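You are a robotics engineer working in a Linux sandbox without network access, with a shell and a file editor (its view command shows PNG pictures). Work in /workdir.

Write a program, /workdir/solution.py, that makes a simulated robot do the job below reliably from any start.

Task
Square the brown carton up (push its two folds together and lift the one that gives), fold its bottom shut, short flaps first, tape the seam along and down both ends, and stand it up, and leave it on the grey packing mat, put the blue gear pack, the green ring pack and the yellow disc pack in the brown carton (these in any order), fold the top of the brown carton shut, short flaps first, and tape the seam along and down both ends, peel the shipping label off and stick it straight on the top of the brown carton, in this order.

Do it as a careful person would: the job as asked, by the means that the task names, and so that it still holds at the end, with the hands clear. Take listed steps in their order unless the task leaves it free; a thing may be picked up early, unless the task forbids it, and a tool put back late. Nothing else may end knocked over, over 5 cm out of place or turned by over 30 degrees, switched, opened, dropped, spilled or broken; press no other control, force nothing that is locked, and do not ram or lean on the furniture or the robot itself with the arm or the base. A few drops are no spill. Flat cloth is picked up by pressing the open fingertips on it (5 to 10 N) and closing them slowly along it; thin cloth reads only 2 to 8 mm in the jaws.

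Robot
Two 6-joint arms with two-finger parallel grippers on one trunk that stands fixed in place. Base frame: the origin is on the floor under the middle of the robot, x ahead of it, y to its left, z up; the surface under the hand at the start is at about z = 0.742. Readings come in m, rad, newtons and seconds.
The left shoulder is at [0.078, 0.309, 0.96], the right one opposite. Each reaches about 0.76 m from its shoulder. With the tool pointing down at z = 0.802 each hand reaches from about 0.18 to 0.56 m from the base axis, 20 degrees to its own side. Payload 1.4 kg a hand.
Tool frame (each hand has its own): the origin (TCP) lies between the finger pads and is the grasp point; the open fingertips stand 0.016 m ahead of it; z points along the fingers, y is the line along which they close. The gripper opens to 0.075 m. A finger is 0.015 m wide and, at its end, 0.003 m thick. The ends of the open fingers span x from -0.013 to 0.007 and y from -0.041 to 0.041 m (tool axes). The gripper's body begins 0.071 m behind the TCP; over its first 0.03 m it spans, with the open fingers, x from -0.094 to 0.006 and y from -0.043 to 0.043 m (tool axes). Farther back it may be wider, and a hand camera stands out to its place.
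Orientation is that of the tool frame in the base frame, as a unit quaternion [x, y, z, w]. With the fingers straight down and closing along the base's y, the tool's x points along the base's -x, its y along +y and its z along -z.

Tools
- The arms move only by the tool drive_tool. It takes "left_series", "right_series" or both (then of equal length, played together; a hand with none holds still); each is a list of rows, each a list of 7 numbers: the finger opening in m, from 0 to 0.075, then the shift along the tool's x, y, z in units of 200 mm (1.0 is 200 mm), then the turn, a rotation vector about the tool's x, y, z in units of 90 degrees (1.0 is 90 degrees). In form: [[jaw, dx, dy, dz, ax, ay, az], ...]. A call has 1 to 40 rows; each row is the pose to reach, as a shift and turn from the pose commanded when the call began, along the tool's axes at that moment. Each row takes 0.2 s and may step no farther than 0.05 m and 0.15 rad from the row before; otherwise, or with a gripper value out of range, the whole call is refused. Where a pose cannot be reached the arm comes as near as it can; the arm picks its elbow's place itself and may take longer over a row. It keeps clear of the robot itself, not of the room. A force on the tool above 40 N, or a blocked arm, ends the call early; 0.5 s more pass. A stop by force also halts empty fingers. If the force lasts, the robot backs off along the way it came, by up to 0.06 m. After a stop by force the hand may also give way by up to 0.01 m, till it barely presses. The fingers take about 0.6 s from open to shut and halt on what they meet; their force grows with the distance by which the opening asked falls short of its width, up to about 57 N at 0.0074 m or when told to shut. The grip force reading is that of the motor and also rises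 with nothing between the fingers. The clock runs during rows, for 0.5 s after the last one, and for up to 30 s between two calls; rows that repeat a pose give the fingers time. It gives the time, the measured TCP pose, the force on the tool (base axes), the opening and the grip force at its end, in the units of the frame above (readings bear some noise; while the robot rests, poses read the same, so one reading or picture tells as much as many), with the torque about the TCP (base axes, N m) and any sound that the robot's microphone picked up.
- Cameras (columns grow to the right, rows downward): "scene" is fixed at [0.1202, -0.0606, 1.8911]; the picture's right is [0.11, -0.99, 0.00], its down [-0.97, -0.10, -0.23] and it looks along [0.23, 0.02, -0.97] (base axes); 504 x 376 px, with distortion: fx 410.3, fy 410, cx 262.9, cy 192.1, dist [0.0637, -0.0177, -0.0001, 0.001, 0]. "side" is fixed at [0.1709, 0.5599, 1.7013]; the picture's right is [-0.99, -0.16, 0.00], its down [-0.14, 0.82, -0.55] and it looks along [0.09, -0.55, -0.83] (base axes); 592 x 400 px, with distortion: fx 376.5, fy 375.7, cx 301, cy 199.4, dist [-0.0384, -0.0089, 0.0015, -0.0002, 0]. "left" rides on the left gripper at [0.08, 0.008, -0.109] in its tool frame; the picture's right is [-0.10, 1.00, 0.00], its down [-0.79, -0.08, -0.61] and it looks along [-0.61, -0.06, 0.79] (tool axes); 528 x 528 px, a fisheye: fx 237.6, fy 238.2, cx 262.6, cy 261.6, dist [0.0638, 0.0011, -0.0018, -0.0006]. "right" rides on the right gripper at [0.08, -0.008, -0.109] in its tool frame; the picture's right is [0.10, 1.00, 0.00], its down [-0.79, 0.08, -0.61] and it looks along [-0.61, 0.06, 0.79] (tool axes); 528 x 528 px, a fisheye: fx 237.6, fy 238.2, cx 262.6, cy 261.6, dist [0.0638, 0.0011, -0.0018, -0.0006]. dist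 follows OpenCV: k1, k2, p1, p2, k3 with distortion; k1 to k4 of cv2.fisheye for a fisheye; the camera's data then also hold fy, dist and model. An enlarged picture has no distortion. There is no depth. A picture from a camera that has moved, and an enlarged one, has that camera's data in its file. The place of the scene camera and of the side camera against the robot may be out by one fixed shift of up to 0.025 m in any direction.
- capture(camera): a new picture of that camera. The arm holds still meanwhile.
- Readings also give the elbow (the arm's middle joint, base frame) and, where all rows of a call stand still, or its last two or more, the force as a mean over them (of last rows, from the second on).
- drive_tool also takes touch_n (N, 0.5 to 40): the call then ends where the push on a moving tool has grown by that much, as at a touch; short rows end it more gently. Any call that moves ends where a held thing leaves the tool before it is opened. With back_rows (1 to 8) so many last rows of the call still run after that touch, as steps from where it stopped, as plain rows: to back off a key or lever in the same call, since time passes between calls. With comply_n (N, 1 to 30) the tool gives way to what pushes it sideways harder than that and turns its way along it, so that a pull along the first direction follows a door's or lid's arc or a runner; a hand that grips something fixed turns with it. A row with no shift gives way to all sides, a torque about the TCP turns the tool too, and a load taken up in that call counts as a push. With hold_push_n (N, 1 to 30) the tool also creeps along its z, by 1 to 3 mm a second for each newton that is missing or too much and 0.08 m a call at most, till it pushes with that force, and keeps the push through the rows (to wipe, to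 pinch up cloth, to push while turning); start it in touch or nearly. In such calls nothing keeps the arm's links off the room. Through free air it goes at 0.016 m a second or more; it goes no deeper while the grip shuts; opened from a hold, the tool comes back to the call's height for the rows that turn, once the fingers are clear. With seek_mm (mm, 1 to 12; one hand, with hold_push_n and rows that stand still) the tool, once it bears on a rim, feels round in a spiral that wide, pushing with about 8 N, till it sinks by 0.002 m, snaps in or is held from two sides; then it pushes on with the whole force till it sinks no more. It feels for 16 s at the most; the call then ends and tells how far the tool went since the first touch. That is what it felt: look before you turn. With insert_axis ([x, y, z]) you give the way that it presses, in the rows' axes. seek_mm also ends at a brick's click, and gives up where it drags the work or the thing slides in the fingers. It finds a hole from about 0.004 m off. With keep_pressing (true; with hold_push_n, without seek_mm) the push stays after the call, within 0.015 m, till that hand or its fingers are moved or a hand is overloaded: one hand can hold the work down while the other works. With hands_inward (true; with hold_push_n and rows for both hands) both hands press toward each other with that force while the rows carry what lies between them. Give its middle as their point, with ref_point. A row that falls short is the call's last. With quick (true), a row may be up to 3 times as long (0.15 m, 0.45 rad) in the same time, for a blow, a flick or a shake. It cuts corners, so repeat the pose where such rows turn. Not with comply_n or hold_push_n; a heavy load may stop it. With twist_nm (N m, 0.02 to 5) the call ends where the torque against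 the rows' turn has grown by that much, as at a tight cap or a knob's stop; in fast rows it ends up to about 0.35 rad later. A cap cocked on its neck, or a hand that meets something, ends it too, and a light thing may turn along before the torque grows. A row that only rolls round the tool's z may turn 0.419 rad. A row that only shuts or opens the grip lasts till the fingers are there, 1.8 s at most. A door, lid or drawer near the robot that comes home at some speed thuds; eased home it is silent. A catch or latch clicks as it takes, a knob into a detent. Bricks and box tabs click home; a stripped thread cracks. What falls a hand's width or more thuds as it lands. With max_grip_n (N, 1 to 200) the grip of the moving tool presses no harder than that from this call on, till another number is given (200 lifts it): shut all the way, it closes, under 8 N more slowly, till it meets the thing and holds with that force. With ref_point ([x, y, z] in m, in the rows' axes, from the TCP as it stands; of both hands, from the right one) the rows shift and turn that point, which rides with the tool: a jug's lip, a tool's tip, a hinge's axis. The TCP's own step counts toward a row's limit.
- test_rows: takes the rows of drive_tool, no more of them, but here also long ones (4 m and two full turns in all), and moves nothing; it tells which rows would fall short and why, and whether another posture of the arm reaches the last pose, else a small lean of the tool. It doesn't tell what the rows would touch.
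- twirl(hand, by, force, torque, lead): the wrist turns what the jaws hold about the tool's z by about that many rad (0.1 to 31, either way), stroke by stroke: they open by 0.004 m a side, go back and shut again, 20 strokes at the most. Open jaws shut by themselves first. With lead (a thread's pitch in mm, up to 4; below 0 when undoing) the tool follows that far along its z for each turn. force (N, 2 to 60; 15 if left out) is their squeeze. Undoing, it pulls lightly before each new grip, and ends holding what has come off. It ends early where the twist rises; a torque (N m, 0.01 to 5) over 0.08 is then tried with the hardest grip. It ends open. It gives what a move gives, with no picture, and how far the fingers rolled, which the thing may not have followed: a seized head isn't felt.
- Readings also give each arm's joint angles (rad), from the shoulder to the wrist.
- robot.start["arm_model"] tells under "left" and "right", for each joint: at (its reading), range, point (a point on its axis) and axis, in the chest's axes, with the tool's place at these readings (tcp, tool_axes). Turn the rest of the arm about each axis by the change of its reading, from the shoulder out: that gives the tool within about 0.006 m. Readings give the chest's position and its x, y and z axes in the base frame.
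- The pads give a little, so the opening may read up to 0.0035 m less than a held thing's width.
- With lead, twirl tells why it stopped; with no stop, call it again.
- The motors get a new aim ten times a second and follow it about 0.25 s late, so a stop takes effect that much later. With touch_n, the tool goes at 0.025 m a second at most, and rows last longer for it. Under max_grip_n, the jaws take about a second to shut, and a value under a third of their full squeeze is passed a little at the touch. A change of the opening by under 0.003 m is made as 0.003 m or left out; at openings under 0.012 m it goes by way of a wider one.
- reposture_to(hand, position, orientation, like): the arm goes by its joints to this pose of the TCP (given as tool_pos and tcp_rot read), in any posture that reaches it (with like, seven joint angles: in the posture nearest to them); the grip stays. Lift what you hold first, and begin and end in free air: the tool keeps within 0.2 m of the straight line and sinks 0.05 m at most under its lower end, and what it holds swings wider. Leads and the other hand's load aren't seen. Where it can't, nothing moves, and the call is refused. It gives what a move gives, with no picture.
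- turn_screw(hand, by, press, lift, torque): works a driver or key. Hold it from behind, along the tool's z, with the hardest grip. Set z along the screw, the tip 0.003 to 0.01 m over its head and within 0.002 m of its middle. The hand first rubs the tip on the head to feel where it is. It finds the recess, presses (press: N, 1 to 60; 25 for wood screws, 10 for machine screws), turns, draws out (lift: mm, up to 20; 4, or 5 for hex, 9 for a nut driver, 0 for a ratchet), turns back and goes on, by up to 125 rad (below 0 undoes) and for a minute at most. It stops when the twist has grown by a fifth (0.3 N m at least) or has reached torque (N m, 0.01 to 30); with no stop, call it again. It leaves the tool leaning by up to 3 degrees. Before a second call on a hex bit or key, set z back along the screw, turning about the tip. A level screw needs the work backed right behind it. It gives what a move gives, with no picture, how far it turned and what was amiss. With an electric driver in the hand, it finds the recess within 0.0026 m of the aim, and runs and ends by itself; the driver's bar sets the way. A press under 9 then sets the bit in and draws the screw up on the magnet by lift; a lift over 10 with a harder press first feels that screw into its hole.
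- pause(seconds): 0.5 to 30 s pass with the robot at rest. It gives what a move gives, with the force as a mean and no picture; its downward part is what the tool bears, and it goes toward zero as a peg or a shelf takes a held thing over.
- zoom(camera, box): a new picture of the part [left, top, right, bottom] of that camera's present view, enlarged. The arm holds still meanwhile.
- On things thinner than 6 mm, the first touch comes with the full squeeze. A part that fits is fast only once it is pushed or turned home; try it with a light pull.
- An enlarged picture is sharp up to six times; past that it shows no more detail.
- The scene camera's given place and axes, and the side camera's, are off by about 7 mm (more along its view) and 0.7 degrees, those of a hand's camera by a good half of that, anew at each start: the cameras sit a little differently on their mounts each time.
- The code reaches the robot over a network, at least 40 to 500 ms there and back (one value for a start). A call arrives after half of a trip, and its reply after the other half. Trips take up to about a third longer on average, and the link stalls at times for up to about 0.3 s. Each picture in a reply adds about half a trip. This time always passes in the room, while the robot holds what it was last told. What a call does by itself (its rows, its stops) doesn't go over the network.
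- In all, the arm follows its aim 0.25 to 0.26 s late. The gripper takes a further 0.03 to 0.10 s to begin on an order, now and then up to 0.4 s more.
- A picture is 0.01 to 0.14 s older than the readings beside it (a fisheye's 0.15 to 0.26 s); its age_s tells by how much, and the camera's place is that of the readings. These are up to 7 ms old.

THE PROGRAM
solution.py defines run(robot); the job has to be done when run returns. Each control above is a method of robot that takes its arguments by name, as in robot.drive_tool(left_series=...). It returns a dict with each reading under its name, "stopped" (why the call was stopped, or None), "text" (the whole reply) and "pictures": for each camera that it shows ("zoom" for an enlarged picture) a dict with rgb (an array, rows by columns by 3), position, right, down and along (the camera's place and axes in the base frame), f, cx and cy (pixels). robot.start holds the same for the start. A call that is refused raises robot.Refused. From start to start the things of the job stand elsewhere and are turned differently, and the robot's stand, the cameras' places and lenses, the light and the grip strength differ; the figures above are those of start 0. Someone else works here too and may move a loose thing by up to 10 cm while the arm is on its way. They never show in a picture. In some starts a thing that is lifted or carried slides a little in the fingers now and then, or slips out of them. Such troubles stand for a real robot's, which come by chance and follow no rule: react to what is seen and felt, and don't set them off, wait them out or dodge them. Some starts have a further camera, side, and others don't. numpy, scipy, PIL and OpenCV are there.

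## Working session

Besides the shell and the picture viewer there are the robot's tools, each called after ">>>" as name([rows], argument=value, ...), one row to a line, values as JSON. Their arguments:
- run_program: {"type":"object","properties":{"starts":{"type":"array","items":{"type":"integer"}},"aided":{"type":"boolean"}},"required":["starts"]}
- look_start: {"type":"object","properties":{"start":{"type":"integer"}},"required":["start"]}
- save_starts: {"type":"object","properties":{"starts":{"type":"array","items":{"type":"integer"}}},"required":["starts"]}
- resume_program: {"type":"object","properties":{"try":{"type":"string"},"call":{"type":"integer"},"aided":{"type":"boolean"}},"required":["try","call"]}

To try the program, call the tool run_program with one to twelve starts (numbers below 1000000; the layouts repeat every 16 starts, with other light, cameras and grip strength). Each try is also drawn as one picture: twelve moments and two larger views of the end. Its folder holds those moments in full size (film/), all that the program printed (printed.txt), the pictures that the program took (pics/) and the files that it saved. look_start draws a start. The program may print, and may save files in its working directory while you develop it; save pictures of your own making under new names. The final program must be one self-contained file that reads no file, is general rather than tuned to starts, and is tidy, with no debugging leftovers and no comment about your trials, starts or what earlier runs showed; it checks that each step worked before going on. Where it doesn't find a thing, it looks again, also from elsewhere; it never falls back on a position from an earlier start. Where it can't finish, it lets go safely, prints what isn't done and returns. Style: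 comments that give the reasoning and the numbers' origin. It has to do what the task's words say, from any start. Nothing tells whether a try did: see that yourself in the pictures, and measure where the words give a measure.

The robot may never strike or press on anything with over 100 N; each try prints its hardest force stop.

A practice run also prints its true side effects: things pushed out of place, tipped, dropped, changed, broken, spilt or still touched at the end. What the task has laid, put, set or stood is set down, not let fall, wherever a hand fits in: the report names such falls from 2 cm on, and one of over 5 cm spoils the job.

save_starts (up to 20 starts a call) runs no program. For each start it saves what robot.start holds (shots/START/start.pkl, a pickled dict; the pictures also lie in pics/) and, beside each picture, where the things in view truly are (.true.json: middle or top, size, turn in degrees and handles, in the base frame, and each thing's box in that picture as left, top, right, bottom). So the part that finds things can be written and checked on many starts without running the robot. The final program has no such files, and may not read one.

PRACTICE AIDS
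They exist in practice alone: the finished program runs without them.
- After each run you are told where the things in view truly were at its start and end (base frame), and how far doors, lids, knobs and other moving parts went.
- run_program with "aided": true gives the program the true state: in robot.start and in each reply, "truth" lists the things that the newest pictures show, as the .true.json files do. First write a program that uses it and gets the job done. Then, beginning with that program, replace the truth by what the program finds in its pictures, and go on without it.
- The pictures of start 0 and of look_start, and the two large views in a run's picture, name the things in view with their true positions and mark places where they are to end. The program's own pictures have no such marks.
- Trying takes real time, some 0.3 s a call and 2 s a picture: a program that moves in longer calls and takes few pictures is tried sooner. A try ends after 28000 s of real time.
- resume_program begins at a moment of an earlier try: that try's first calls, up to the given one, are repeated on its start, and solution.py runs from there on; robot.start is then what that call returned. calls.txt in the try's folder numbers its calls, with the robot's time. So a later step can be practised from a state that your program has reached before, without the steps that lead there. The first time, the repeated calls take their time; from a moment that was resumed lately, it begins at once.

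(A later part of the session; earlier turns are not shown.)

```bash
cd /workdir; cat prog/p3_vision.py
```

```text
# ---------------------------------------------------------------------------------------------------------
# Pictures, and fitting shapes to them
# ---------------------------------------------------------------------------------------------------------
# Colours are told by the logarithms of red / green and green / blue, less those of the white table. These
# keep their values through shadow, exposure and colour cast. The third range is the logarithm of the brightness
# against the picture's light parts. All were measured in hand pictures.
COLOURS = {"card": ((0.11, 0.34), (0.17, 0.56), (-2.4, 9)),
           "blue": ((-0.9, -0.17), (-0.9, -0.15), (-2.4, 9)),
           "green": ((-1.0, -0.2), (0.05, 0.7), (-2.4, 9)),
           "yellow": ((-0.12, 0.3), (0.62, 2.0), (-2.4, 9)),
           "orange": ((0.32, 0.75), (0.55, 1.4), (-2.4, 9)),
           "red": ((0.55, 1.8), (-0.15, 0.5), (-2.4, 9)),
           "dark": ((-0.2, 0.1), (-0.25, 0.15), (-9, -0.72)),
           "white": ((-0.15, 0.15), (-0.2, 0.2), (-0.5, 9))}
MAT_TINT = vec(-0.04, -0.05)


class View:
    """A picture of a hand's fisheye camera, and where that camera truly stood."""

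    def __init__(self, picture, frame):
        self.lens, self.frame = picture, frame
        self.rgb = cv2.GaussianBlur(picture["rgb"].astype(np.float32), (0, 0), 0.6)
        self.log = np.log(cv2.GaussianBlur(self.rgb, (0, 0), 0.7) + 2)
        self.white, self.masks = np.zeros(2), {}
        rows, columns = np.indices(self.rgb.shape[:2])
        self.shown = (np.hypot(columns - picture["cx"], rows - picture["cy"]) < 1.16 * picture["f"]).astype(np.uint8)
        self.light = np.percentile(self.log[self.shown > 0, 1], 92)

    def project(self, points):
        p = (points - place(self.frame)) @ axes(self.frame)
        off_axis = norm(p[..., :2]) + 1e-12
        angle = np.minimum(np.arctan2(off_axis, p[..., 2]), 1.7)
        radius = angle * np.polyval([*self.lens["dist"][::-1], 1], angle ** 2)
        focal = vec(self.lens["f"], self.lens["fy"])
        return p[..., :2] * (radius / off_axis)[..., None] * focal + (self.lens["cx"], self.lens["cy"])

    @staticmethod
    def sample(image, pixels):
        """The image's values at any array of pixels; zero outside."""
        flat = pixels.reshape(-1, 2).astype(np.float32)
        grid = np.resize(flat, (len(flat) // 1024 + 1, 1024, 2))
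        values = cv2.remap(image, grid, None, cv2.INTER_LINEAR)
        return values.reshape(-1, *image.shape[2:])[:len(flat)].reshape(pixels.shape[:-1] + image.shape[2:])

    def sees(self, points):
        return self.sample(self.shown, self.project(points)) > 0

    def hide(self, spheres):
        """Blanks an arm: its spheres, and the hulls of both fingers and of the gripper's body."""
        distance = norm(spheres[:, :3] - place(self.frame))
        pixels = self.project(spheres[:, :3]).astype(np.int32)
        for first, last in ((0, 28), (28, 56), (56, 71)):
            hull = cv2.convexHull(pixels[first:last])
            if self.lens["f"] * 1.6 > np.ptp(hull, axis=0).max() or distance[first:last].max() < 0.25:
                cv2.fillConvexPoly(self.shown, hull, 0)
        for pixel, radius, away in zip(pixels, spheres[:, 3] + 0.004, distance):
            if away > 0.09:     # nearer ones are the camera and its stalk
                cv2.circle(self.shown, pixel.tolist(), int(self.lens["f"] * radius / away) + 2, 0, -1)

    def hide_box(self, frame, half):
        """Blanks a box, patch by patch of its top and its +x side, since straight lines are bent in the picture."""
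        rim = np.array([(x, 0, 1) for x in np.linspace(-1, 1, 8)] + [(1, 0, -1)])
        pixels = self.project(carry(frame, half * (rim + np.linspace(-Y, Y, 20)[:, None])))
        for i, j in np.ndindex(19, 8):
            patch = pixels[i:i + 2, j:j + 2].reshape(4, 2)
            if norm(patch - (self.lens["cx"], self.lens["cy"])).min() < 1.3 * self.lens["f"]:
                cv2.fillConvexPoly(self.shown, cv2.convexHull(patch.astype(np.int32)), 0)

    def tint(self, log):
        return -np.diff(log, axis=-1) - self.white

    def coloured(self, log, colour, pale=False):
        """Which pixels have the colour. With `pale`, a strong colour may be washed out by its gloss."""
        low, high = np.transpose(COLOURS[colour])
        if pale and colour not in ("card", "dark", "white"):
            low[:2], high[:2] = np.minimum(low, 0.4 * low)[:2], np.maximum(high, 0.4 * high)[:2]
        values = np.concatenate([self.tint(log), log.max(-1, keepdims=True) - self.light], -1)
        # An overexposed channel is in truth brighter than it reads, so a ratio may be larger, too.
        glare = np.concatenate([log[..., :2] > math.log(246), log[..., :1] > 9], -1) * np.maximum(low, 0) * 0.6
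        return ((values > low - glare) & (values < high)).all(-1)

    def shows(self, points, colour):
        """+1 where a point's pixel has the colour, -1 where it hasn't, 0 where the picture can't tell."""
        if colour not in self.masks:
            mask = self.coloured(self.log, colour).astype(np.uint8) * self.shown
            if colour in ("blue", "green", "yellow"):       # the packs' white labels count as part of them
                mask = cv2.morphologyEx(mask, cv2.MORPH_CLOSE, np.ones((3, 3)))
                for contour in cv2.findContours(mask, cv2.RETR_EXTERNAL, cv2.CHAIN_APPROX_SIMPLE)[0]:
                    cv2.fillConvexPoly(mask, cv2.convexHull(contour), 1)
            self.masks[colour] = (2 * mask.astype(np.float32) - 1) * self.shown
        return self.sample(self.masks[colour], self.project(points))

    def edges(self, points, along, outward, reach, accept):
        """Searches across the image of each edge point, `reach` pixels either way, for the nearest strong step
        whose colours inside and outside pass `accept`. Gives pixels, normals, and which were found."""
        pixels = self.project(points)
        tangent = unit(self.project(points + 0.001 * along) - pixels)
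        normal = tangent[:, ::-1] * (-1, 1)
        normal *= np.sign(((self.project(points + 0.001 * outward) - pixels) * normal).sum(1))[:, None]
        offsets = np.arange(-reach - 3, reach + 3.1, 0.5)
        line = pixels[:, None] + offsets[:, None] * normal[:, None]
        rgb = sum(self.sample(self.rgb, line + k * tangent[:, None]) for k in (-1.5, 0, 1.5)) / 3
        log, shown = np.log(rgb + 2), self.sample(self.shown, line) > 0
        size = norm(rgb[:, 4:] - rgb[:, :-4])[:, 3:-3]
        before, here, after = size[:, :-2], size[:, 1:-1], size[:, 2:]
        contrast = here / (norm(rgb[:, 6:-6]) + 20)
        good = (here > before) & (here >= after) & (contrast > 0.04) & shown[:, :-12] & shown[:, 12:]
        good &= accept(log[:, 1:-11], log[:, 11:-1])
        score = good * np.minimum(contrast, 0.15) * np.exp(-(offsets[6:-6] / reach) ** 2)
        pick = np.arange(len(points)), score.argmax(1)
        peak = (before[pick] - after[pick]) / (before[pick] - 2 * here[pick] + after[pick] - 1e-6)
        found = offsets[6:-6][pick[1]] + 0.25 * np.clip(peak, -1, 1)
        return pixels + found[:, None] * normal, normal, good[pick]


def search(score, mean, cov, counts, rng):
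    """Cross-entropy search: draws guesses, keeps the best tenth and draws again round those."""
    best, spread = np.array([mean], float), cov
    for count in counts:
        guesses = best[rng.integers(0, len(best), count)] + rng.multivariate_normal(0 * mean, spread, count)
        guesses = np.vstack([best, guesses])
        doubt = ((guesses - mean) @ np.linalg.inv(cov) * (guesses - mean)).sum(1)
        best = guesses[np.argsort(0.002 * doubt - score(guesses))[:max(count // 25, 4)]]
        spread = 0.25 * spread + 0.3 * np.cov(best.T).reshape(cov.shape) * (len(best) > len(mean))
    return best[0]


def match(view, outline, frames, reach):
    """The edges found near an outline (part, place in it, pixel, normal), and the parts of all that were sought."""
    part, local, along, outward, accept = outline(view, frames)
    points = np.einsum("nij,nj->ni", axes(frames)[part], local) + place(frames)[part]
    along, outward = (np.einsum("nij,nj->ni", axes(frames)[part], d) for d in (along, outward))
    pixels, normal, found = view.edges(points, along, outward, reach, accept)
    return (part[found], local[found], pixels[found], normal[found]), part[view.sees(points)]


def refine(views, frames, outline, x, mean, cov, reaches):
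    """Fits the parameters x of a shape to edges, with shrinking reach (pixels). frames(x) gives the poses of its
    parts; outline(view, frames) its edge points in that view: part, place, direction and outward normal in the
    part's frame, and the test of their colours. Gives x, its covariance, and the share of points that fit."""
    prior = np.linalg.inv(cov)
    for reach in reaches:
        matches, expected = zip(*(match(view, outline, frames(x), reach) for view in views))

        def misses(guess):
            T = frames(guess)
            return np.concatenate([
                ((view.project(np.einsum("nij,nj->ni", axes(T)[part], local) + place(T)[part]) - pixels)
                 * normal).sum(1) for view, (part, local, pixels, normal) in zip(views, matches)])

        J, miss, scale = slope(misses, x), misses(x), max(0.25 * reach, 0.6)
        step = np.zeros(len(x))
        for _ in range(5):
            # Neighbouring points err alike, so each counts as if it were some times less sure.
            weight = 1 / (1 + ((miss + J @ step) / scale) ** 2) ** 2 / (1.5 * scale) ** 2
            information = J.T @ (J * weight[:, None]) + prior
            step = -np.linalg.solve(information, J.T @ (weight * miss) + prior @ (x - mean))
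        x = x + step
    return x, np.linalg.inv(information), (np.abs(misses(x)) < 1.2).sum() / max(sum(map(len, expected)), 30)


def polygon(corners, spacing, closed=True):
    """Points along a line of corners, with its direction there."""
    corners = np.array(corners, float)
    points, along = [], []
    for a, b in zip(corners, np.roll(corners, -1, 0)[:len(corners) - (not closed)]):
        count = max(int(norm(b - a) / spacing), 2)
        points += list(np.linspace(a, b, count + 2)[1:-1])
        along += [unit(b - a)] * count
    return np.array(points), np.array(along)


# ---------------------------------------------------------------------------------------------------------
# Calibration by the mat's outline and by the fingers' own outline
# ---------------------------------------------------------------------------------------------------------
MAT_Z, TABLE_Z = 0.742, 0.740
MAT_HALF = vec(0.16, 0.215, 0.001)      # measured in pictures
MAT_POINTS, MAT_ALONG = polygon([MAT_HALF * (i, j, 0) for i, j in ((1, 1), (-1, 1), (-1, -1), (1, -1))], 0.008)
MAT_OUTWARD = np.cross(MAT_ALONG, Z)
# What the arm's model leaves unexplained in one picture (m, rad).
PICTURE_SD = np.r_[np.full(3, 0.0007), np.radians([0.15] * 3)]


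def mat_to_table(inside, outside):
    """The table is about e^0.65 times as bright as the mat, alike in all three colours."""
    step = outside - inside
    return (step.min(-1) > 0.3) & (step.max(-1) < 1.0) & (np.ptp(step, axis=-1) < 0.22)


def mat_likeness(view, mats, width):
    """For a stack of mat poses: the share of the outline that has mat just inside and table just outside."""
    inside, outside = (view.project(carry(mats, MAT_POINTS[::3] + MAT_OUTWARD[::3] * w)) for w in (-width, width))
    shown = view.sample(view.shown, inside) * view.sample(view.shown, outside)
    return (mat_to_table(view.sample(view.log, inside), view.sample(view.log, outside)) * shown).mean(-1)


def fit_mat(view, mat, cov):
    """The twist by which the camera stood off view.frame, given its covariance; and how well the mat fits."""
    def seen_as(twist):
        return view.frame @ inverse(nudged(view.frame, twist)) @ mat

    def outline(*_):
        return np.zeros(len(MAT_POINTS), int), MAT_POINTS, MAT_ALONG, MAT_OUTWARD, mat_to_table

    none = np.zeros(6)
    doubt = np.percentile(norm(slope(lambda t: view.project(carry(seen_as(t), MAT_POINTS)), none)
                               @ np.linalg.cholesky(cov)).max(1), 75)
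    guess = none
    if doubt > 2.5:     # pixels
        guess = search(lambda t: sum(mat_likeness(view, seen_as(t), w) for w in (0.005, 0.012, 0.025)),
                       none, cov, (3000, 800, 800, 800, 800), np.random.default_rng(0))
    return refine([view], lambda t: seen_as(t)[None], outline, guess, none, cov, (7, 5, 3, 2))


def learn(arm, J, cov, change, cov_after):
    """Passes what was learnt about a quantity (slope J by the arm's errors) on to these errors."""
    gain = arm.error_cov @ J.T @ np.linalg.inv(cov)
    arm.set_error(arm.error + gain @ change)
    arm.error_cov = arm.error_cov - gain @ (cov - cov_after) @ gain.T


def given_frame(picture):
    return pose(picture["position"], np.transpose([picture["right"], picture["down"], picture["along"]]))


def camera_model(arm, picture):
    """The camera's true pose as a function of the arm's errors."""
    mount, angles = inverse(arm.reading) @ given_frame(picture), arm.link_angles()
    return lambda error: arm.pose_at(angles, error) @ nudged(mount, error[12:])


def take_view(rig, arm):
    """A picture of this hand. Where the mat shows, it corrects the camera's pose and the arm's model."""
    picture = rig.read(rig.robot.capture(camera=arm.name))["pictures"][arm.name]
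    camera = camera_model(arm, picture)
    view = View(picture, camera(arm.error))
    view.fit = 0
    for each in rig.arms:
        view.hide(each.spheres(each.joints(each.pose)[0], each.gap)[:ARM_SPHERES])
    view.hide_box(*rig.boxes["crossbar"])
    if rig.mat is not None:
        J = slope(lambda error: twist_between(view.frame, camera(error)), arm.error)
        loaded = norm(arm.push) + arm.weight
        cov = J @ arm.error_cov @ J.T + np.diag((PICTURE_SD * (1 + loaded / 2)) ** 2)
        twist, cov_after, view.fit = fit_mat(view, rig.mat, cov)
        if view.fit > 0.25 and twist @ np.linalg.solve(cov, twist) < 50:
            learn(arm, J, cov, twist, cov_after)
            view.frame = nudged(view.frame, twist)
            inside, outside = (view.sample(view.log, view.project(carry(rig.mat, MAT_POINTS + MAT_OUTWARD * w)))
                               for w in (-0.005, 0.005))
            good = mat_to_table(inside, outside)
            if good.sum() > 25:
                arm.tints.append(np.median(view.tint(inside[good]), 0) - MAT_TINT)
    view.mount = inverse(arm.pose) @ camera(arm.error)
    if arm.tints:
        view.white = np.median(arm.tints, 0)
    return view


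def calibrate_mount(arm, views, given_mount):
    """Ties the fingertips to the camera. The brightest value of each pixel over several pictures shows the dark
    open fingers on a light ground; their outline (tool frame) was measured in such pictures."""
    corners = [(-0.0391, 0.0378, -0.03), (-0.0078, 0.0378, 0.016), (0.0052, 0.0378, 0.016),
               (0.0052, 0.0406, 0.016), (0.0077, 0.0438, -0.0141), (0.0077, 0.0505, -0.03)]
    points, along = polygon(corners, 0.0025, closed=False)
    outward = np.where(points[:, 1:2] < 0.0379, -Y, np.where(points[:, 2:] > 0.0159, Z, Y))
    points, along, outward = (np.vstack([a, a * (1, -1, 1)]) for a in (points, along, outward))
    view = View(dict(views[0].lens, rgb=np.max([v.lens["rgb"] for v in views], 0)), given_mount)

    def seen_as(twist):
        return given_mount @ inverse(nudged(given_mount, twist))

    def likeness(twists):
        inside, outside = (view.sample(view.log, view.project(carry(seen_as(twists), points + outward * w)))
                           for w in (-0.0012, 0.0012))
        return np.clip((outside - inside).min(-1), 0, 0.8).mean(-1)

    def outline(*_):
        return np.zeros(len(points), int), points, along, outward, lambda i, o: (o - i).min(-1) > 0.35

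    mean, cov = arm.error[12:], arm.error_cov[12:, 12:]
    guess = search(likeness, mean, 2 * cov, (2000, 500, 500, 500), np.random.default_rng(0))
    twist, cov_after, fit = refine([view], lambda t: seen_as(t)[None], outline, guess, mean, cov, (5, 3, 3))
    if fit > 0.6:
        learn(arm, np.eye(18)[12:], cov, twist - mean, cov_after)


def in_sight(arm, tools, points):
    """For a stack of tool poses: the share of the points that the hand's camera shows beside its fingers."""
    p = (carry(inverse(tools), points) - camera_place(arm.name)) @ turn(Y, -37.7)
    angle = np.arctan2(norm(p[..., :2]), p[..., 2])
    down, aside = np.moveaxis(unit(p[..., :2]) * angle[..., None] * (-1, 1), -1, 0)
    return ((angle < 1.08) & (down < np.maximum(-0.1, np.abs(aside) - 0.42))).mean(-1)


def viewpoints(rig, arm, points, distance, elevation=(35, 90), count=3000):
    """Tool poses, free and within reach, from which the camera shows most of the points; and that share."""
    rng = rig.rng
    R = attitude(rng.uniform(-180, 180, count), 90 - rng.uniform(*elevation, count), rng.uniform(-180, 180, count))
    eye = points.mean(0) - R @ (turn(Y, -10) @ Z) * rng.uniform(*distance, (count, 1))
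    tools = holding(eye, R, camera_place(arm.name))
    tools = tools[arm.joints(tools)[1] > 0.2][:300]
    tools = tools[gaps(arm.spheres(arm.joints(tools)[0]), rig.obstacles(), rig.other(arm).body()).min(-1) > 0.03]
    return tools, in_sight(arm, tools, points)


def find_mat(rig):
    """First sight of the mat, from high over the middle of the right arm's reach."""
    arm = rig.right
    for y, azimuth in ((-0.25, 0), (-0.2, 30), (-0.35, -15)):
        rig.travel(arm, pose((0.33, y, 1.03), attitude(azimuth, 20)))
        view = take_view(rig, arm)

        def mats(x):    # the mat's x and y, and a turn of the camera
            moved = nudged(view.frame, np.concatenate([0 * x[..., 2:], x[..., 2:]], -1))
            return view.frame @ inverse(moved) @ flat_pose(x[..., 0], x[..., 1], 0, MAT_Z)

        x = search(lambda x: sum(mat_likeness(view, mats(x), w) for w in (0.005, 0.012, 0.025)),
                   vec(0.48, y, 0, 0, 0), np.diag(vec(0.12, 0.14, 0.035, 0.035, 0.06) ** 2),
                   (20000, 3000, 1500, 1500, 1500, 1500), rig.rng)
        rig.mat = flat_pose(x[0], x[1], 0, MAT_Z)
        if take_view(rig, arm).fit > 0.45:
            return
        rig.mat, arm.error_cov = None, np.diag(ERROR_SD ** 2)
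        arm.set_error(ERROR_MEAN)
    raise Mishap("the grey mat is not to be seen")


def calibrate(rig, arm):
    """Looks at the mat from where the arm's model is least sure, till five pictures have shown it well.
    Gives these, and the hand's mean place in them: true, and as read."""
    outline, views, places = carry(rig.mat, MAT_POINTS[::4]), [], []
    for _ in range(10):
        tools, share = viewpoints(rig, arm, outline, (0.28, 0.62), (25, 90))
        tools = tools[share >= min(0.8, 0.9 * share.max())][:25]
        angles = arm.joints(tools)[0] - arm.error[:6]
        J = slope(lambda error: twist_between(tools, arm.pose_at(angles, error)), arm.error)
        doubt = np.linalg.slogdet(J @ arm.error_cov @ J.transpose(0, 2, 1) + np.diag(PICTURE_SD ** 2))[1]
        rig.travel(arm, tools[np.argmax(doubt - norm(angles - arm.q) if views else -norm(angles - arm.q))], OPEN)
        view = take_view(rig, arm)
        if view.fit > 0.4:
            views.append(view)
            places.append((place(arm.pose), place(arm.reading)))
        if len(views) == 5:
            calibrate_mount(arm, views, inverse(arm.reading) @ given_frame(view.lens))
            return views, np.mean(places, 0)
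    raise Mishap(f"the {arm.name} camera doesn't show the mat well enough")


def get_bearings(rig):
    """Finds the mat and calibrates both arms by it. Gives the pictures that were taken on the way."""
    # Till the things are found, all the table counts as covered a hand high.
    rig.boxes["unseen"] = pose((0.7, 0, MAT_Z)), vec(0.6, 1.2, 0.09)
    rig.park(rig.left)
    find_mat(rig)
    # A leaflet on a stand leans back behind the mat; the arms keep out of that whole space.
    leaflet, half = pose((0.39, -0.09, 0.07), turn(Y, 36)), vec(0.11, 0.3, 0.2)
    rig.boxes["leaflet"] = rig.mat @ leaflet, half
    views, (true, read) = calibrate(rig, rig.right)
    # The first sight of the mat was some centimetres off, and the arm's base has taken that up. Readings of
    # the hand's place err by only a few millimetres, so they tell how to move everything back.
    back = pose(read * (1, 1, 0), spin(Z, -rig.right.error[11])) @ pose(-true * (1, 1, 0))
    rig.mat = back @ rig.mat
    rig.boxes["leaflet"] = rig.mat @ leaflet, half
    origin, error = pose(ARM_BASE["right"]), rig.right.error.copy()
    error[6:12] = twist_between(origin, back @ rig.right.base() @ origin)
    rig.right.set_error(error)
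    for view in views:
        view.frame = back @ view.frame
    rig.park(rig.right)
    return views + calibrate(rig, rig.left)[0]
```

```bash
cd /workdir; cat prog/p4_things.py
```

```text
# ---------------------------------------------------------------------------------------------------------
# The things of the job, as sets of boxes that are fitted to the pictures
# ---------------------------------------------------------------------------------------------------------
def cast(eye, points, frames, halves):
    """Where the rays from the eye through the points enter each box: 1 is at the point, inf is a miss."""
    turned = np.swapaxes(axes(frames), -1, -2).astype(np.float32)
    start = turned @ (eye - place(frames))[..., None].astype(np.float32)
    pace = 1 / (turned @ (points - eye).T.astype(np.float32) + 1e-9)
    middle, reach = -start * pace, halves[:, :, None].astype(np.float32) * np.abs(pace)
    enter, leave = (middle - reach).max(-2), (middle + reach).min(-2)
    return np.where((enter < leave) & (enter > 0), enter, np.float32(np.inf))


def box_edges(halves, spacing):
    """Points along the edges of boxes: the box's number, the place, the direction, and both faces' normals."""
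    rows = []
    for part, half in enumerate(halves):
        for k, i, j in itertools.product(range(3), (-1, 1), (-1, 1)):
            along, one, two = np.roll(np.eye(3), -k, 0) * vec(1, i, j)[:, None]
            count = int(2 * half[k] / spacing)
            rows += [np.r_[part, (one + two + along * u) * half, along, one, two]
                     for u in (np.arange(count) + 0.5) / max(count, 1) * 2 - 1]
    rows = np.array(rows)
    return (rows[:, 0].astype(int), *np.split(rows[:, 1:], 4, 1))


class Thing:
    """A rigid thing. `parts` are its boxes: colour, pose in the thing's frame, half sizes. `unseen` are more
    boxes, which count only for keeping clear; `spheres` stand for it while it is carried."""

    def __init__(self, name, parts, rest_z, spacing=0.006, unseen=(), mass=0, spheres=None):
        self.name, self.rest_z, self.unseen, self.mass, self.spheres = name, rest_z, unseen, mass, spheres
        self.colours, self.local, self.halves = (np.array(column) for column in zip(*parts))
        self.edges = box_edges(self.halves, spacing)
        self.pose, self.form = None, np.zeros(0)        # `form` holds the angles of what can move in it
        self.share = 0                                  # of its outline that fitted at the last look
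        self.doubt = None

    def layout(self, form):
        return self.local

    def frames(self, x):
        """The poses of its boxes, for a twist from where it is thought to be, followed by a form."""
        return nudged(self.pose, x[..., :6])[..., None, :, :] @ self.layout(x[..., 6:])

    def boxes(self):
        return list(zip(self.pose @ self.layout(self.form), self.halves)) + [
            (self.pose @ frame, half) for frame, half in self.unseen]

    def corners(self):
        signs = np.array(list(itertools.product((-1, 1), repeat=3)))
        return np.vstack([carry(frame, signs * half) for frame, half in self.boxes()])

    def outline(self, view, frames):
        """The visible edges beyond which the camera sees the room, another colour or something well behind."""
        part, local, along, one, two = self.edges
        eye, R = place(view.frame), axes(frames)[part]
        points, first, second = (np.einsum("nij,nj->ni", R, v) for v in (local, one, two))
        points += place(frames)[part]
        rim = ((eye - points) * first).sum(1) * ((eye - points) * second).sum(1) < 0
        part, local, along, one, two, points, first, second = (
            column[rim] for column in (*self.edges, points, first, second))
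        inside, outside = (cast(eye, points + way * (first + second), frames, self.halves) for way in (-5e-4, 5e-4))
        distance = norm(points - eye)
        alone = np.isinf(outside.min(0)) | (self.colours[outside.argmin(0)] != self.colours[part])
        keep = ((1 - inside.min(0)) * distance < 0.004) & (alone | ((outside.min(0) - 1) * distance > 0.015))
        colours, alone = self.colours[part[keep]], alone[keep]

        def accept(log_inside, log_outside):
            good = np.zeros(log_inside.shape[:-1], bool)
            for colour in set(colours):
                mine = colours == colour
                good[mine] = view.coloured(log_inside[mine], colour, pale=True) & ~(
                    alone[mine, None] & view.coloured(log_outside[mine], colour))
            return good

        return part[keep], local[keep], along[keep], (one + two)[keep], accept

    def likeness(self, views, spread, rng):
        """A score for guesses: the rays through the thing that show its colour, less those that don't."""
        corners = self.corners()
        points = rng.uniform(corners.min(0) - spread - 0.015, corners.max(0) + spread + 0.015, (300, 3))
        shown = [np.array([view.shows(points, colour) for colour in self.colours]) for view in views]
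        rays = np.arange(len(points))
        most = max(sum((s[0] > 0).sum() for s in shown), 20)

        def score(guesses):
            total = 0
            for view, colours in zip(views, shown):
                depth = cast(place(view.frame), points, self.frames(guesses), self.halves)
                total = total + (colours[depth.argmin(-2), rays] * np.isfinite(depth.min(-2))).sum(-1)
            return total / most

        return lambda guesses: np.concatenate([score(g) for g in np.array_split(guesses, len(guesses) // 100 + 1)])

    def fit(self, views, sd, counts=(), reaches=(6, 4, 3, 2), pivot=None):
        """Corrects pose and form, which may be off by about `sd` (a twist about its origin or a `pivot`, then the
        form's angles). With `counts` a rough search by its colour comes first."""
        x = mean = np.r_[np.zeros(6), self.form]
        modes = np.diag(sd)
        modes[3:6, :3] = 0 if pivot is None else np.cross(modes[3:6, 3:6], place(self.pose) - pivot)
        cov, rng = modes.T @ modes, np.random.default_rng(0)
        if counts:
            x = search(self.likeness(views, 1.5 * sd[:3], rng), mean, cov, counts, rng)
        x, cov, self.share = refine(views, self.frames, self.outline, x, mean, cov, reaches)
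        self.pose, self.form, self.doubt = nudged(self.pose, x[:6]), x[6:], np.sqrt(np.diag(cov))
        return self.share

    def spot(self, views, mat):
        """Where on the table most pictures show its colour, at about the height of its middle."""
        points = carry(mat, np.moveaxis(np.mgrid[-0.2:0.3:0.008, -0.56:0.6:0.008, 0:1], 0, -1)[:, :, 0])
        points[..., 2] = self.rest_z
        votes = np.array([view.shows(points, self.colours[0]) for view in views])
        agreed = np.where(votes > 0, votes, 2 * votes).sum(0) / (np.abs(votes).sum(0) + 1)
        size = np.sort(self.halves[0])[1] / 0.008
        agreed = ndimage.gaussian_filter(np.maximum(agreed, 0), 0.7 * max(size, 2))
        return points[np.unravel_index(agreed.argmax(), agreed.shape)], agreed.max()


def on_table(shift, yaw):
    """The doubt of a pose on the table; its height and tilt are known but for errors of the cameras."""
    return np.r_[shift, shift, 0.0015, np.radians([0.5, 0.5, yaw])]


def nearest_views(views, point, count):
    return sorted((view for view in views if view.sees(point)), key=lambda v: norm(place(v.frame) - point))[:count]


# Sizes of the packs, the gun and the feeder were measured in pictures.
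PACK_SIZES = {"blue": vec(0.092, 0.048, 0.028), "green": vec(0.094, 0.048, 0.03), "yellow": vec(0.05, 0.05, 0.028)}
PACK_MASSES = {"blue": 0.35, "green": 0.3, "yellow": 0.2}       # weighed in the hand, like the gun
# The gun's frame: x from the handle to the head, y away from the roller's side, z along the roll's axis.
ROLL, ROLLER, HANDLE = vec(0.0368, 0.009, 0.001), vec(0.1415, -0.0505, 0), vec(-0.087, -0.018, 0)
# The feeder's frame: the label sticks out toward -y.
LABEL_HALF, LABEL_PLACE = vec(0.036, 0.023, 0.0003), vec(0, -0.06, 0.038)


def new_pack(colour):
    size = PACK_SIZES[colour]
    end = (size[0] - size[1]) / 2 * X
    return Thing(colour + " pack", [(colour, np.eye(4), size / 2)], TABLE_Z + size[2] / 2, 0.004,
                 mass=PACK_MASSES[colour], spheres=beads(-end, end, 3, 0.028))


def new_gun():
    roll = [("orange", pose(ROLL, turn(Z, angle)), vec(0.053, 0.0106, 0.024)) for angle in np.arange(8) * 22.5]
    spheres = np.vstack([np.c_[ROLL + turn(Z, np.arange(6) * 60) @ X * 0.028, np.full(6, 0.029)],
                         beads(HANDLE - X * 0.055, HANDLE + X * 0.055, 5, 0.017),
                         *(beads(ROLLER + Z * z, vec(0.1, -0.025, z), 3, 0.015) for z in (-0.016, 0.016))])
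    return Thing("gun", roll + [("red", pose(HANDLE), vec(0.064, 0.0095, 0.0155))], TABLE_Z + 0.029,
                 unseen=[(pose((0.12, -0.04, 0)), vec(0.033, 0.023, 0.029))], mass=0.38, spheres=spheres)


def new_feeder():
    parts = [("dark", np.eye(4), vec(0.06, 0.059, 0.0375)), ("white", pose(LABEL_PLACE), LABEL_HALF)]
    return Thing("feeder", parts, TABLE_Z + 0.0375, 0.004)


# The carton, measured in pictures: length and width between its creases, thickness, and the flaps' length.
# The long flaps' creases lie 4 mm farther out than those of the short ones.
LENGTH, WIDTH, THICK, FLAP = 0.22, 0.15, 0.0035, 0.075
LONG_CREASE, SHORT_CREASE = 0.0505, 0.0466
FORM = "shear", "front", "right", "back", "left"


class Carton(Thing):
    """Its frame has x along its length and z toward the end that is being worked on. That end points up when
    the carton stands, and toward the flat pose's -y when it lies. The form holds the angle between its walls
    (90 when square), then the fold of the four flaps of that end and of the far end (0 open, 90 shut), in the
    order front (-y), right (+x), back, left."""

    def __init__(self):
        lengths, creases = (LENGTH, WIDTH) * 2, (LONG_CREASE, SHORT_CREASE) * 2
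        walls = [vec(length, THICK, 2 * crease) / 2 for length, crease in zip(lengths, creases)]
        flaps = [vec(length - 0.007, THICK, FLAP) / 2 for length in lengths]
        super().__init__("carton", [("card", np.eye(4), half) for half in walls + flaps + flaps], MAT_Z, 0.008)
        self.form, self.standing = np.r_[2.0, np.zeros(8)], False

    def layout(self, form):
        shear, none = form[..., 0], 0 * form[..., 0]
        side = np.stack([cosd(shear), sind(shear), none], -1) * WIDTH / 2
        # A lying carton rests on its front wall, so its middle sinks as it shears.
        middle = np.stack([none, (sind(shear) - 1) * WIDTH / 2 * (not self.standing), none], -1)
        walls = np.stack([pose(middle + offset, turn(Z, angle)) for offset, angle in (
            (-side, none), (X * LENGTH / 2, shear), (side, none + 180), (-X * LENGTH / 2, shear + 180))], -3)
        walls = walls @ pose(-Y * THICK / 2)
        creases = np.outer((LONG_CREASE, SHORT_CREASE) * 2, Z)
        near = walls @ pose(creases, turn(X, -form[..., 1:5])) @ pose(Z * FLAP / 2)
        far = walls @ pose(-creases, turn(X, form[..., 5:9])) @ pose(-Z * FLAP / 2)
        return np.concatenate([walls, near, far], -3)

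    def posed(self, pose=None, **angles):
        """A copy that stands otherwise; `angles` may name shear, front, right, back and left."""
        other = copy.copy(self)
        other.pose = self.pose if pose is None else pose
        other.form = np.array([angles.get(name, now) for name, now in itertools.zip_longest(FORM, self.form)])
        return other

    def crease(self, flap):
        """The frame of a flap's crease, by name: x along it, y into the carton, z along the open flap."""
        side = FORM.index(flap) - 1
        return self.pose @ self.layout(self.form)[side] @ pose(Z * self.halves[side, 2])

    def angle(self, name):
        return self.form[FORM.index(name)]

    def scan(self, views, flap):
        """Tries every angle of a flap and keeps the one at which most edges show where they should."""
        def support(angle):
            frames = self.pose @ self.layout(self.posed(**{flap: angle}).form)
            return sum((found[0] == part).sum() - 0.5 * (sought == part).sum() for found, sought in (
                match(view, self.outline, frames, 2) for view in views))

        part, angles = 3 + FORM.index(flap), np.arange(-20, 125 if flap in ("left", "right") else 96, 2.5)
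        supports = ndimage.gaussian_filter1d([support(angle) for angle in angles], 0.5)
        note('   scan', flap, fmt(supports - np.median(supports), 1), level=4)  #dev
        self.form = self.posed(**{flap: angles[supports.argmax()]}).form

    def lay(self, x, y, yaw, standing):
        """Thinks of it as resting on the mat there."""
        self.standing = standing
        height = LONG_CREASE + (THICK / 2 if self.form[5] > 45 else FLAP) if standing else WIDTH / 2 + THICK
        self.pose = flat_pose(x, y, yaw, MAT_Z + height) @ pose(0 * Z, turn(X, 0 if standing else 90))

    @property
    def yaw(self):
        return heading(self.pose[:3, 0])

    @property
    def foot(self):
        """The flat pose on the mat under its middle."""
        return flat_pose(*place(self.pose)[:2], self.yaw, MAT_Z)


def find_anywhere(thing, views, mat, good=0.55):
    """Finds a thing that rests on the table, wherever and however it is turned. Its colour tells about where
    it is; the likeliest turns are then fitted one by one, till the share `good` of its outline fits."""
    point, agreed = thing.spot(views, mat)
    near = nearest_views(views, point, 4)
    thing.share = 0
    if agreed < 0.1 or not near:
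        return 0
    if isinstance(thing, Carton):
        thing.lay(*point[:2], 0, thing.standing)
    else:
        thing.pose = pose(point)
    rng, size, start = np.random.default_rng(0), np.ptp(thing.corners(), axis=0).max(), (thing.pose, thing.form)
    guesses = np.tile(np.r_[np.zeros(6), thing.form], (8, 120, 1))
    guesses[..., 5] = (np.arange(8)[:, None] + rng.random((8, 120))) * math.pi / 4
    guesses[..., :3] = rng.normal(0, 0.008 + 0.1 * size, (8, 120, 3)) * (1, 1, 0) - spin(
        Z, guesses[..., 5]) @ (place(thing.local[0]) * (1, 1, 0))
    scores = thing.likeness(near, size * vec(0.3, 0.3, 0), rng)(np.vstack(guesses)).reshape(8, -1)
    fits = []
    for sector in np.argsort(-scores.max(1)):
        thing.pose, thing.form = nudged(start[0], guesses[sector, scores[sector].argmax(), :6]), start[1]
        thing.fit(near, np.r_[on_table(0.015, 12), np.full(len(thing.form), 0.5)], (300, 120, 120))
        fits.append((thing.share, thing.pose, thing.form))
        if thing.share > good:
            break
    thing.share, thing.pose, thing.form = max(fits, key=lambda fit: fit[0])
    return thing.share


def face_flat_right(carton, views):
    """A flat carton's outline is the same after a half turn, but the dark slots between its upper flaps lie off
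    its middle, toward the left fold."""
    darkness = []
    for way in (1, -1):
        lines = np.array([[(way * (WIDTH - LENGTH) / 2 + x, side * y, 0.011) for x in np.arange(-6, 7) * 0.002]
                          for side in (-1, 1) for y in np.arange(0.06, 0.12, 0.01)])
        points = carry(carton.foot, lines)
        dips = [(np.median(log, -1) - log.min(-1))[view.sees(points).all(-1)]
                for view in views for log in [view.sample(view.log[..., 1], view.project(points))]]
        darkness.append(np.concatenate(dips + [[0]]).mean())
    note('   slots', fmt(darkness, 1, 2), level=2)  #dev
    if darkness[1] > darkness[0]:
        carton.lay(*place(carton.pose)[:2], carton.yaw + 180, False)
        carton.fit(views, np.r_[on_table(0.004, 2), np.full(9, 0.5)])


def look_from(rig, arm, points, distance=(0.22, 0.42), elevation=(35, 80), avoid=()):
    """Takes the hand by a short way to where its camera shows the points and much of the mat's outline, and
    takes a picture. It keeps away from the places of the views `avoid`."""
    tools, share = viewpoints(rig, arm, points, distance, elevation)
    if not len(tools):
        raise Mishap(f"the {arm.name} camera finds no place to look from")
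    way = norm((arm.joints(tools)[0] - arm.joints(arm.aim)[0]) * (1, 1, 1, 0.6, 0.6, 0.4))
    merit = 4 * share + in_sight(arm, tools, carry(rig.mat, MAT_POINTS[::6])) - 0.5 * way
    for view in avoid:
        merit -= np.exp(-(norm(carry(tools, camera_place(arm.name)) - place(view.frame)) / 0.15) ** 2)
    rig.travel(arm, tools[merit.argmax()])
    return take_view(rig, arm)


def see(rig, thing, arms, shift=0.008, yaw=4, form=(), scan=()):
    """Looks at a thing with the cameras of these arms and corrects its pose, which may be off by about so much
    (m, degrees), and its form. If it doesn't fit there, it is sought farther off, at last all over the table.
    The flaps named in `scan` may have any angle."""
    size, views = np.ptp(thing.corners(), axis=0).max(), []
    for arm in arms:
        views.append(look_from(rig, arm, thing.corners(), (0.12 + 0.35 * size, 0.22 + 0.7 * size), avoid=views))
    before, fits = (thing.pose, thing.form), []
    for effort in range(4):
        thing.pose, thing.form = before
        if effort < 2:
            sd = np.r_[on_table(shift + 0.035 * effort, yaw + 10 * effort), form]
            thing.fit(views, sd, (1000, 400, 400, 400)[:4 * effort], (10, 7, 5, 3, 2))
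        else:
            for arm in rig.arms:
                around = carry(rig.mat, MAT_POINTS[::4] - 0.25 * MIRROR[arm.name] * Y)
                views.append(look_from(rig, arm, around, (0.3, 0.55), avoid=views))
            if find_anywhere(thing, views, rig.mat):
                views = [look_from(rig, arm, thing.corners(), avoid=views) for arm in arms]
                thing.fit(views, np.r_[on_table(0.005, 3), form])
        for flap in scan:
            thing.scan(views, flap)
        if scan:
            thing.fit(views, np.r_[on_table(0.003, 2), np.full(9, 2)], reaches=(3, 2))
        fits.append((thing.share, thing.pose, thing.form))
        thing.share, thing.pose, thing.form = max(fits, key=lambda fit: fit[0])
        if thing.share > (0.66, 0.55, 0.5, 0.45)[effort]:       # a true fit gives 0.7 or more as a rule
            report(rig, thing, views, before)  #dev
            return views
    thing.pose, thing.form = before
    raise Mishap(f"the {thing.name} is not to be seen")


def confirm(rig, arm, thing):
    """A last look from where the hand waits, since someone may have moved the thing meanwhile. Gives the small
    correction by which the hand's way has to be moved."""
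    view, before = take_view(rig, arm), (thing.pose, thing.form)
    thing.fit([view], np.r_[on_table(0.004, 2), np.full(len(thing.form), 1)], reaches=(12, 8, 5, 3))
    report(rig, thing, [view], before)  #dev
    if thing.share < 0.25 or norm(place(thing.pose) - place(before[0])) > 0.012:
        thing.pose, thing.form = before
        raise Mishap(f"the {thing.name} is no longer where it was")
    return thing.pose @ inverse(before[0])


# ---------------------------------------------------------------------------------------------------------
# Picking up and setting down
# ---------------------------------------------------------------------------------------------------------
def hovering(T, height=0.06):
    return shifted(T, height * Z)


def pick_up(rig, arm, thing, grip, opening, width, squeeze=200):
    """Takes a thing at the tool pose `grip`, where it is `width` thick, and lifts it a little."""
    arm.point = TIP
    rig.travel(arm, hovering(grip), opening)
    grip = confirm(rig, arm, thing) @ grip
    rig.settle(arm, hovering(grip, 0.035), 0.002)
    rig.settle(arm, grip, 0.002, step=0.012)
    rig.set_jaw(arm, 0, max_grip_n=squeeze)
    if abs(arm.gap - width) > 0.006:
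        rig.set_jaw(arm, opening)
        rig.move({arm: hovering(grip)})
        raise Mishap(f"the {thing.name} wasn't caught")
    rig.things.remove(thing)
    arm.held, arm.load = thing, inverse(arm.pose) @ thing.pose
    rig.move({arm: hovering(grip, 0.04)}, step=0.012, rest=1)
    see_held(rig, arm)


def see_held(rig, arm):
    """Corrects how the load sits in the hand: it sinks round the fingers' pads and may slide between them."""
    thing, view = arm.held, take_view(rig, arm)
    view.frame, thing.pose = view.mount, arm.load
    before = arm.load, thing.form  #dev
    thing.fit([view], np.r_[0.004, 0.002, 0.002, np.radians([0.5, 4, 1])], reaches=(24, 16, 10, 6, 4, 3), pivot=0 * Z)
    report(rig, thing, [view], before)  #dev
    if thing.share > 0.3:
        arm.load = thing.pose
    thing.pose = arm.pose @ arm.load


def set_down(rig, arm, goal, opening):
    """Lowers the load from just above its goal till it rests there, and draws the hand up."""
    thing, arm.point = arm.held, place(arm.load)
    T = goal @ inverse(arm.load)
    rig.settle(arm, hovering(T, 0.012), 0.002, step=0.012)
    rig.move({arm: shifted(arm.aim, -0.013 * Z)}, step=0.004)
    arm.held = None
    rig.things.append(thing)
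    rig.move({arm: arm.aim}, least=2, rest=1)
    thing.pose = flat_pose(*place(arm.pose @ arm.load)[:2], heading((arm.pose @ arm.load)[:3, 0]), place(goal)[2])
    rig.set_jaw(arm, opening)
    rig.move({arm: hovering(arm.aim)}, step=0.015)
```

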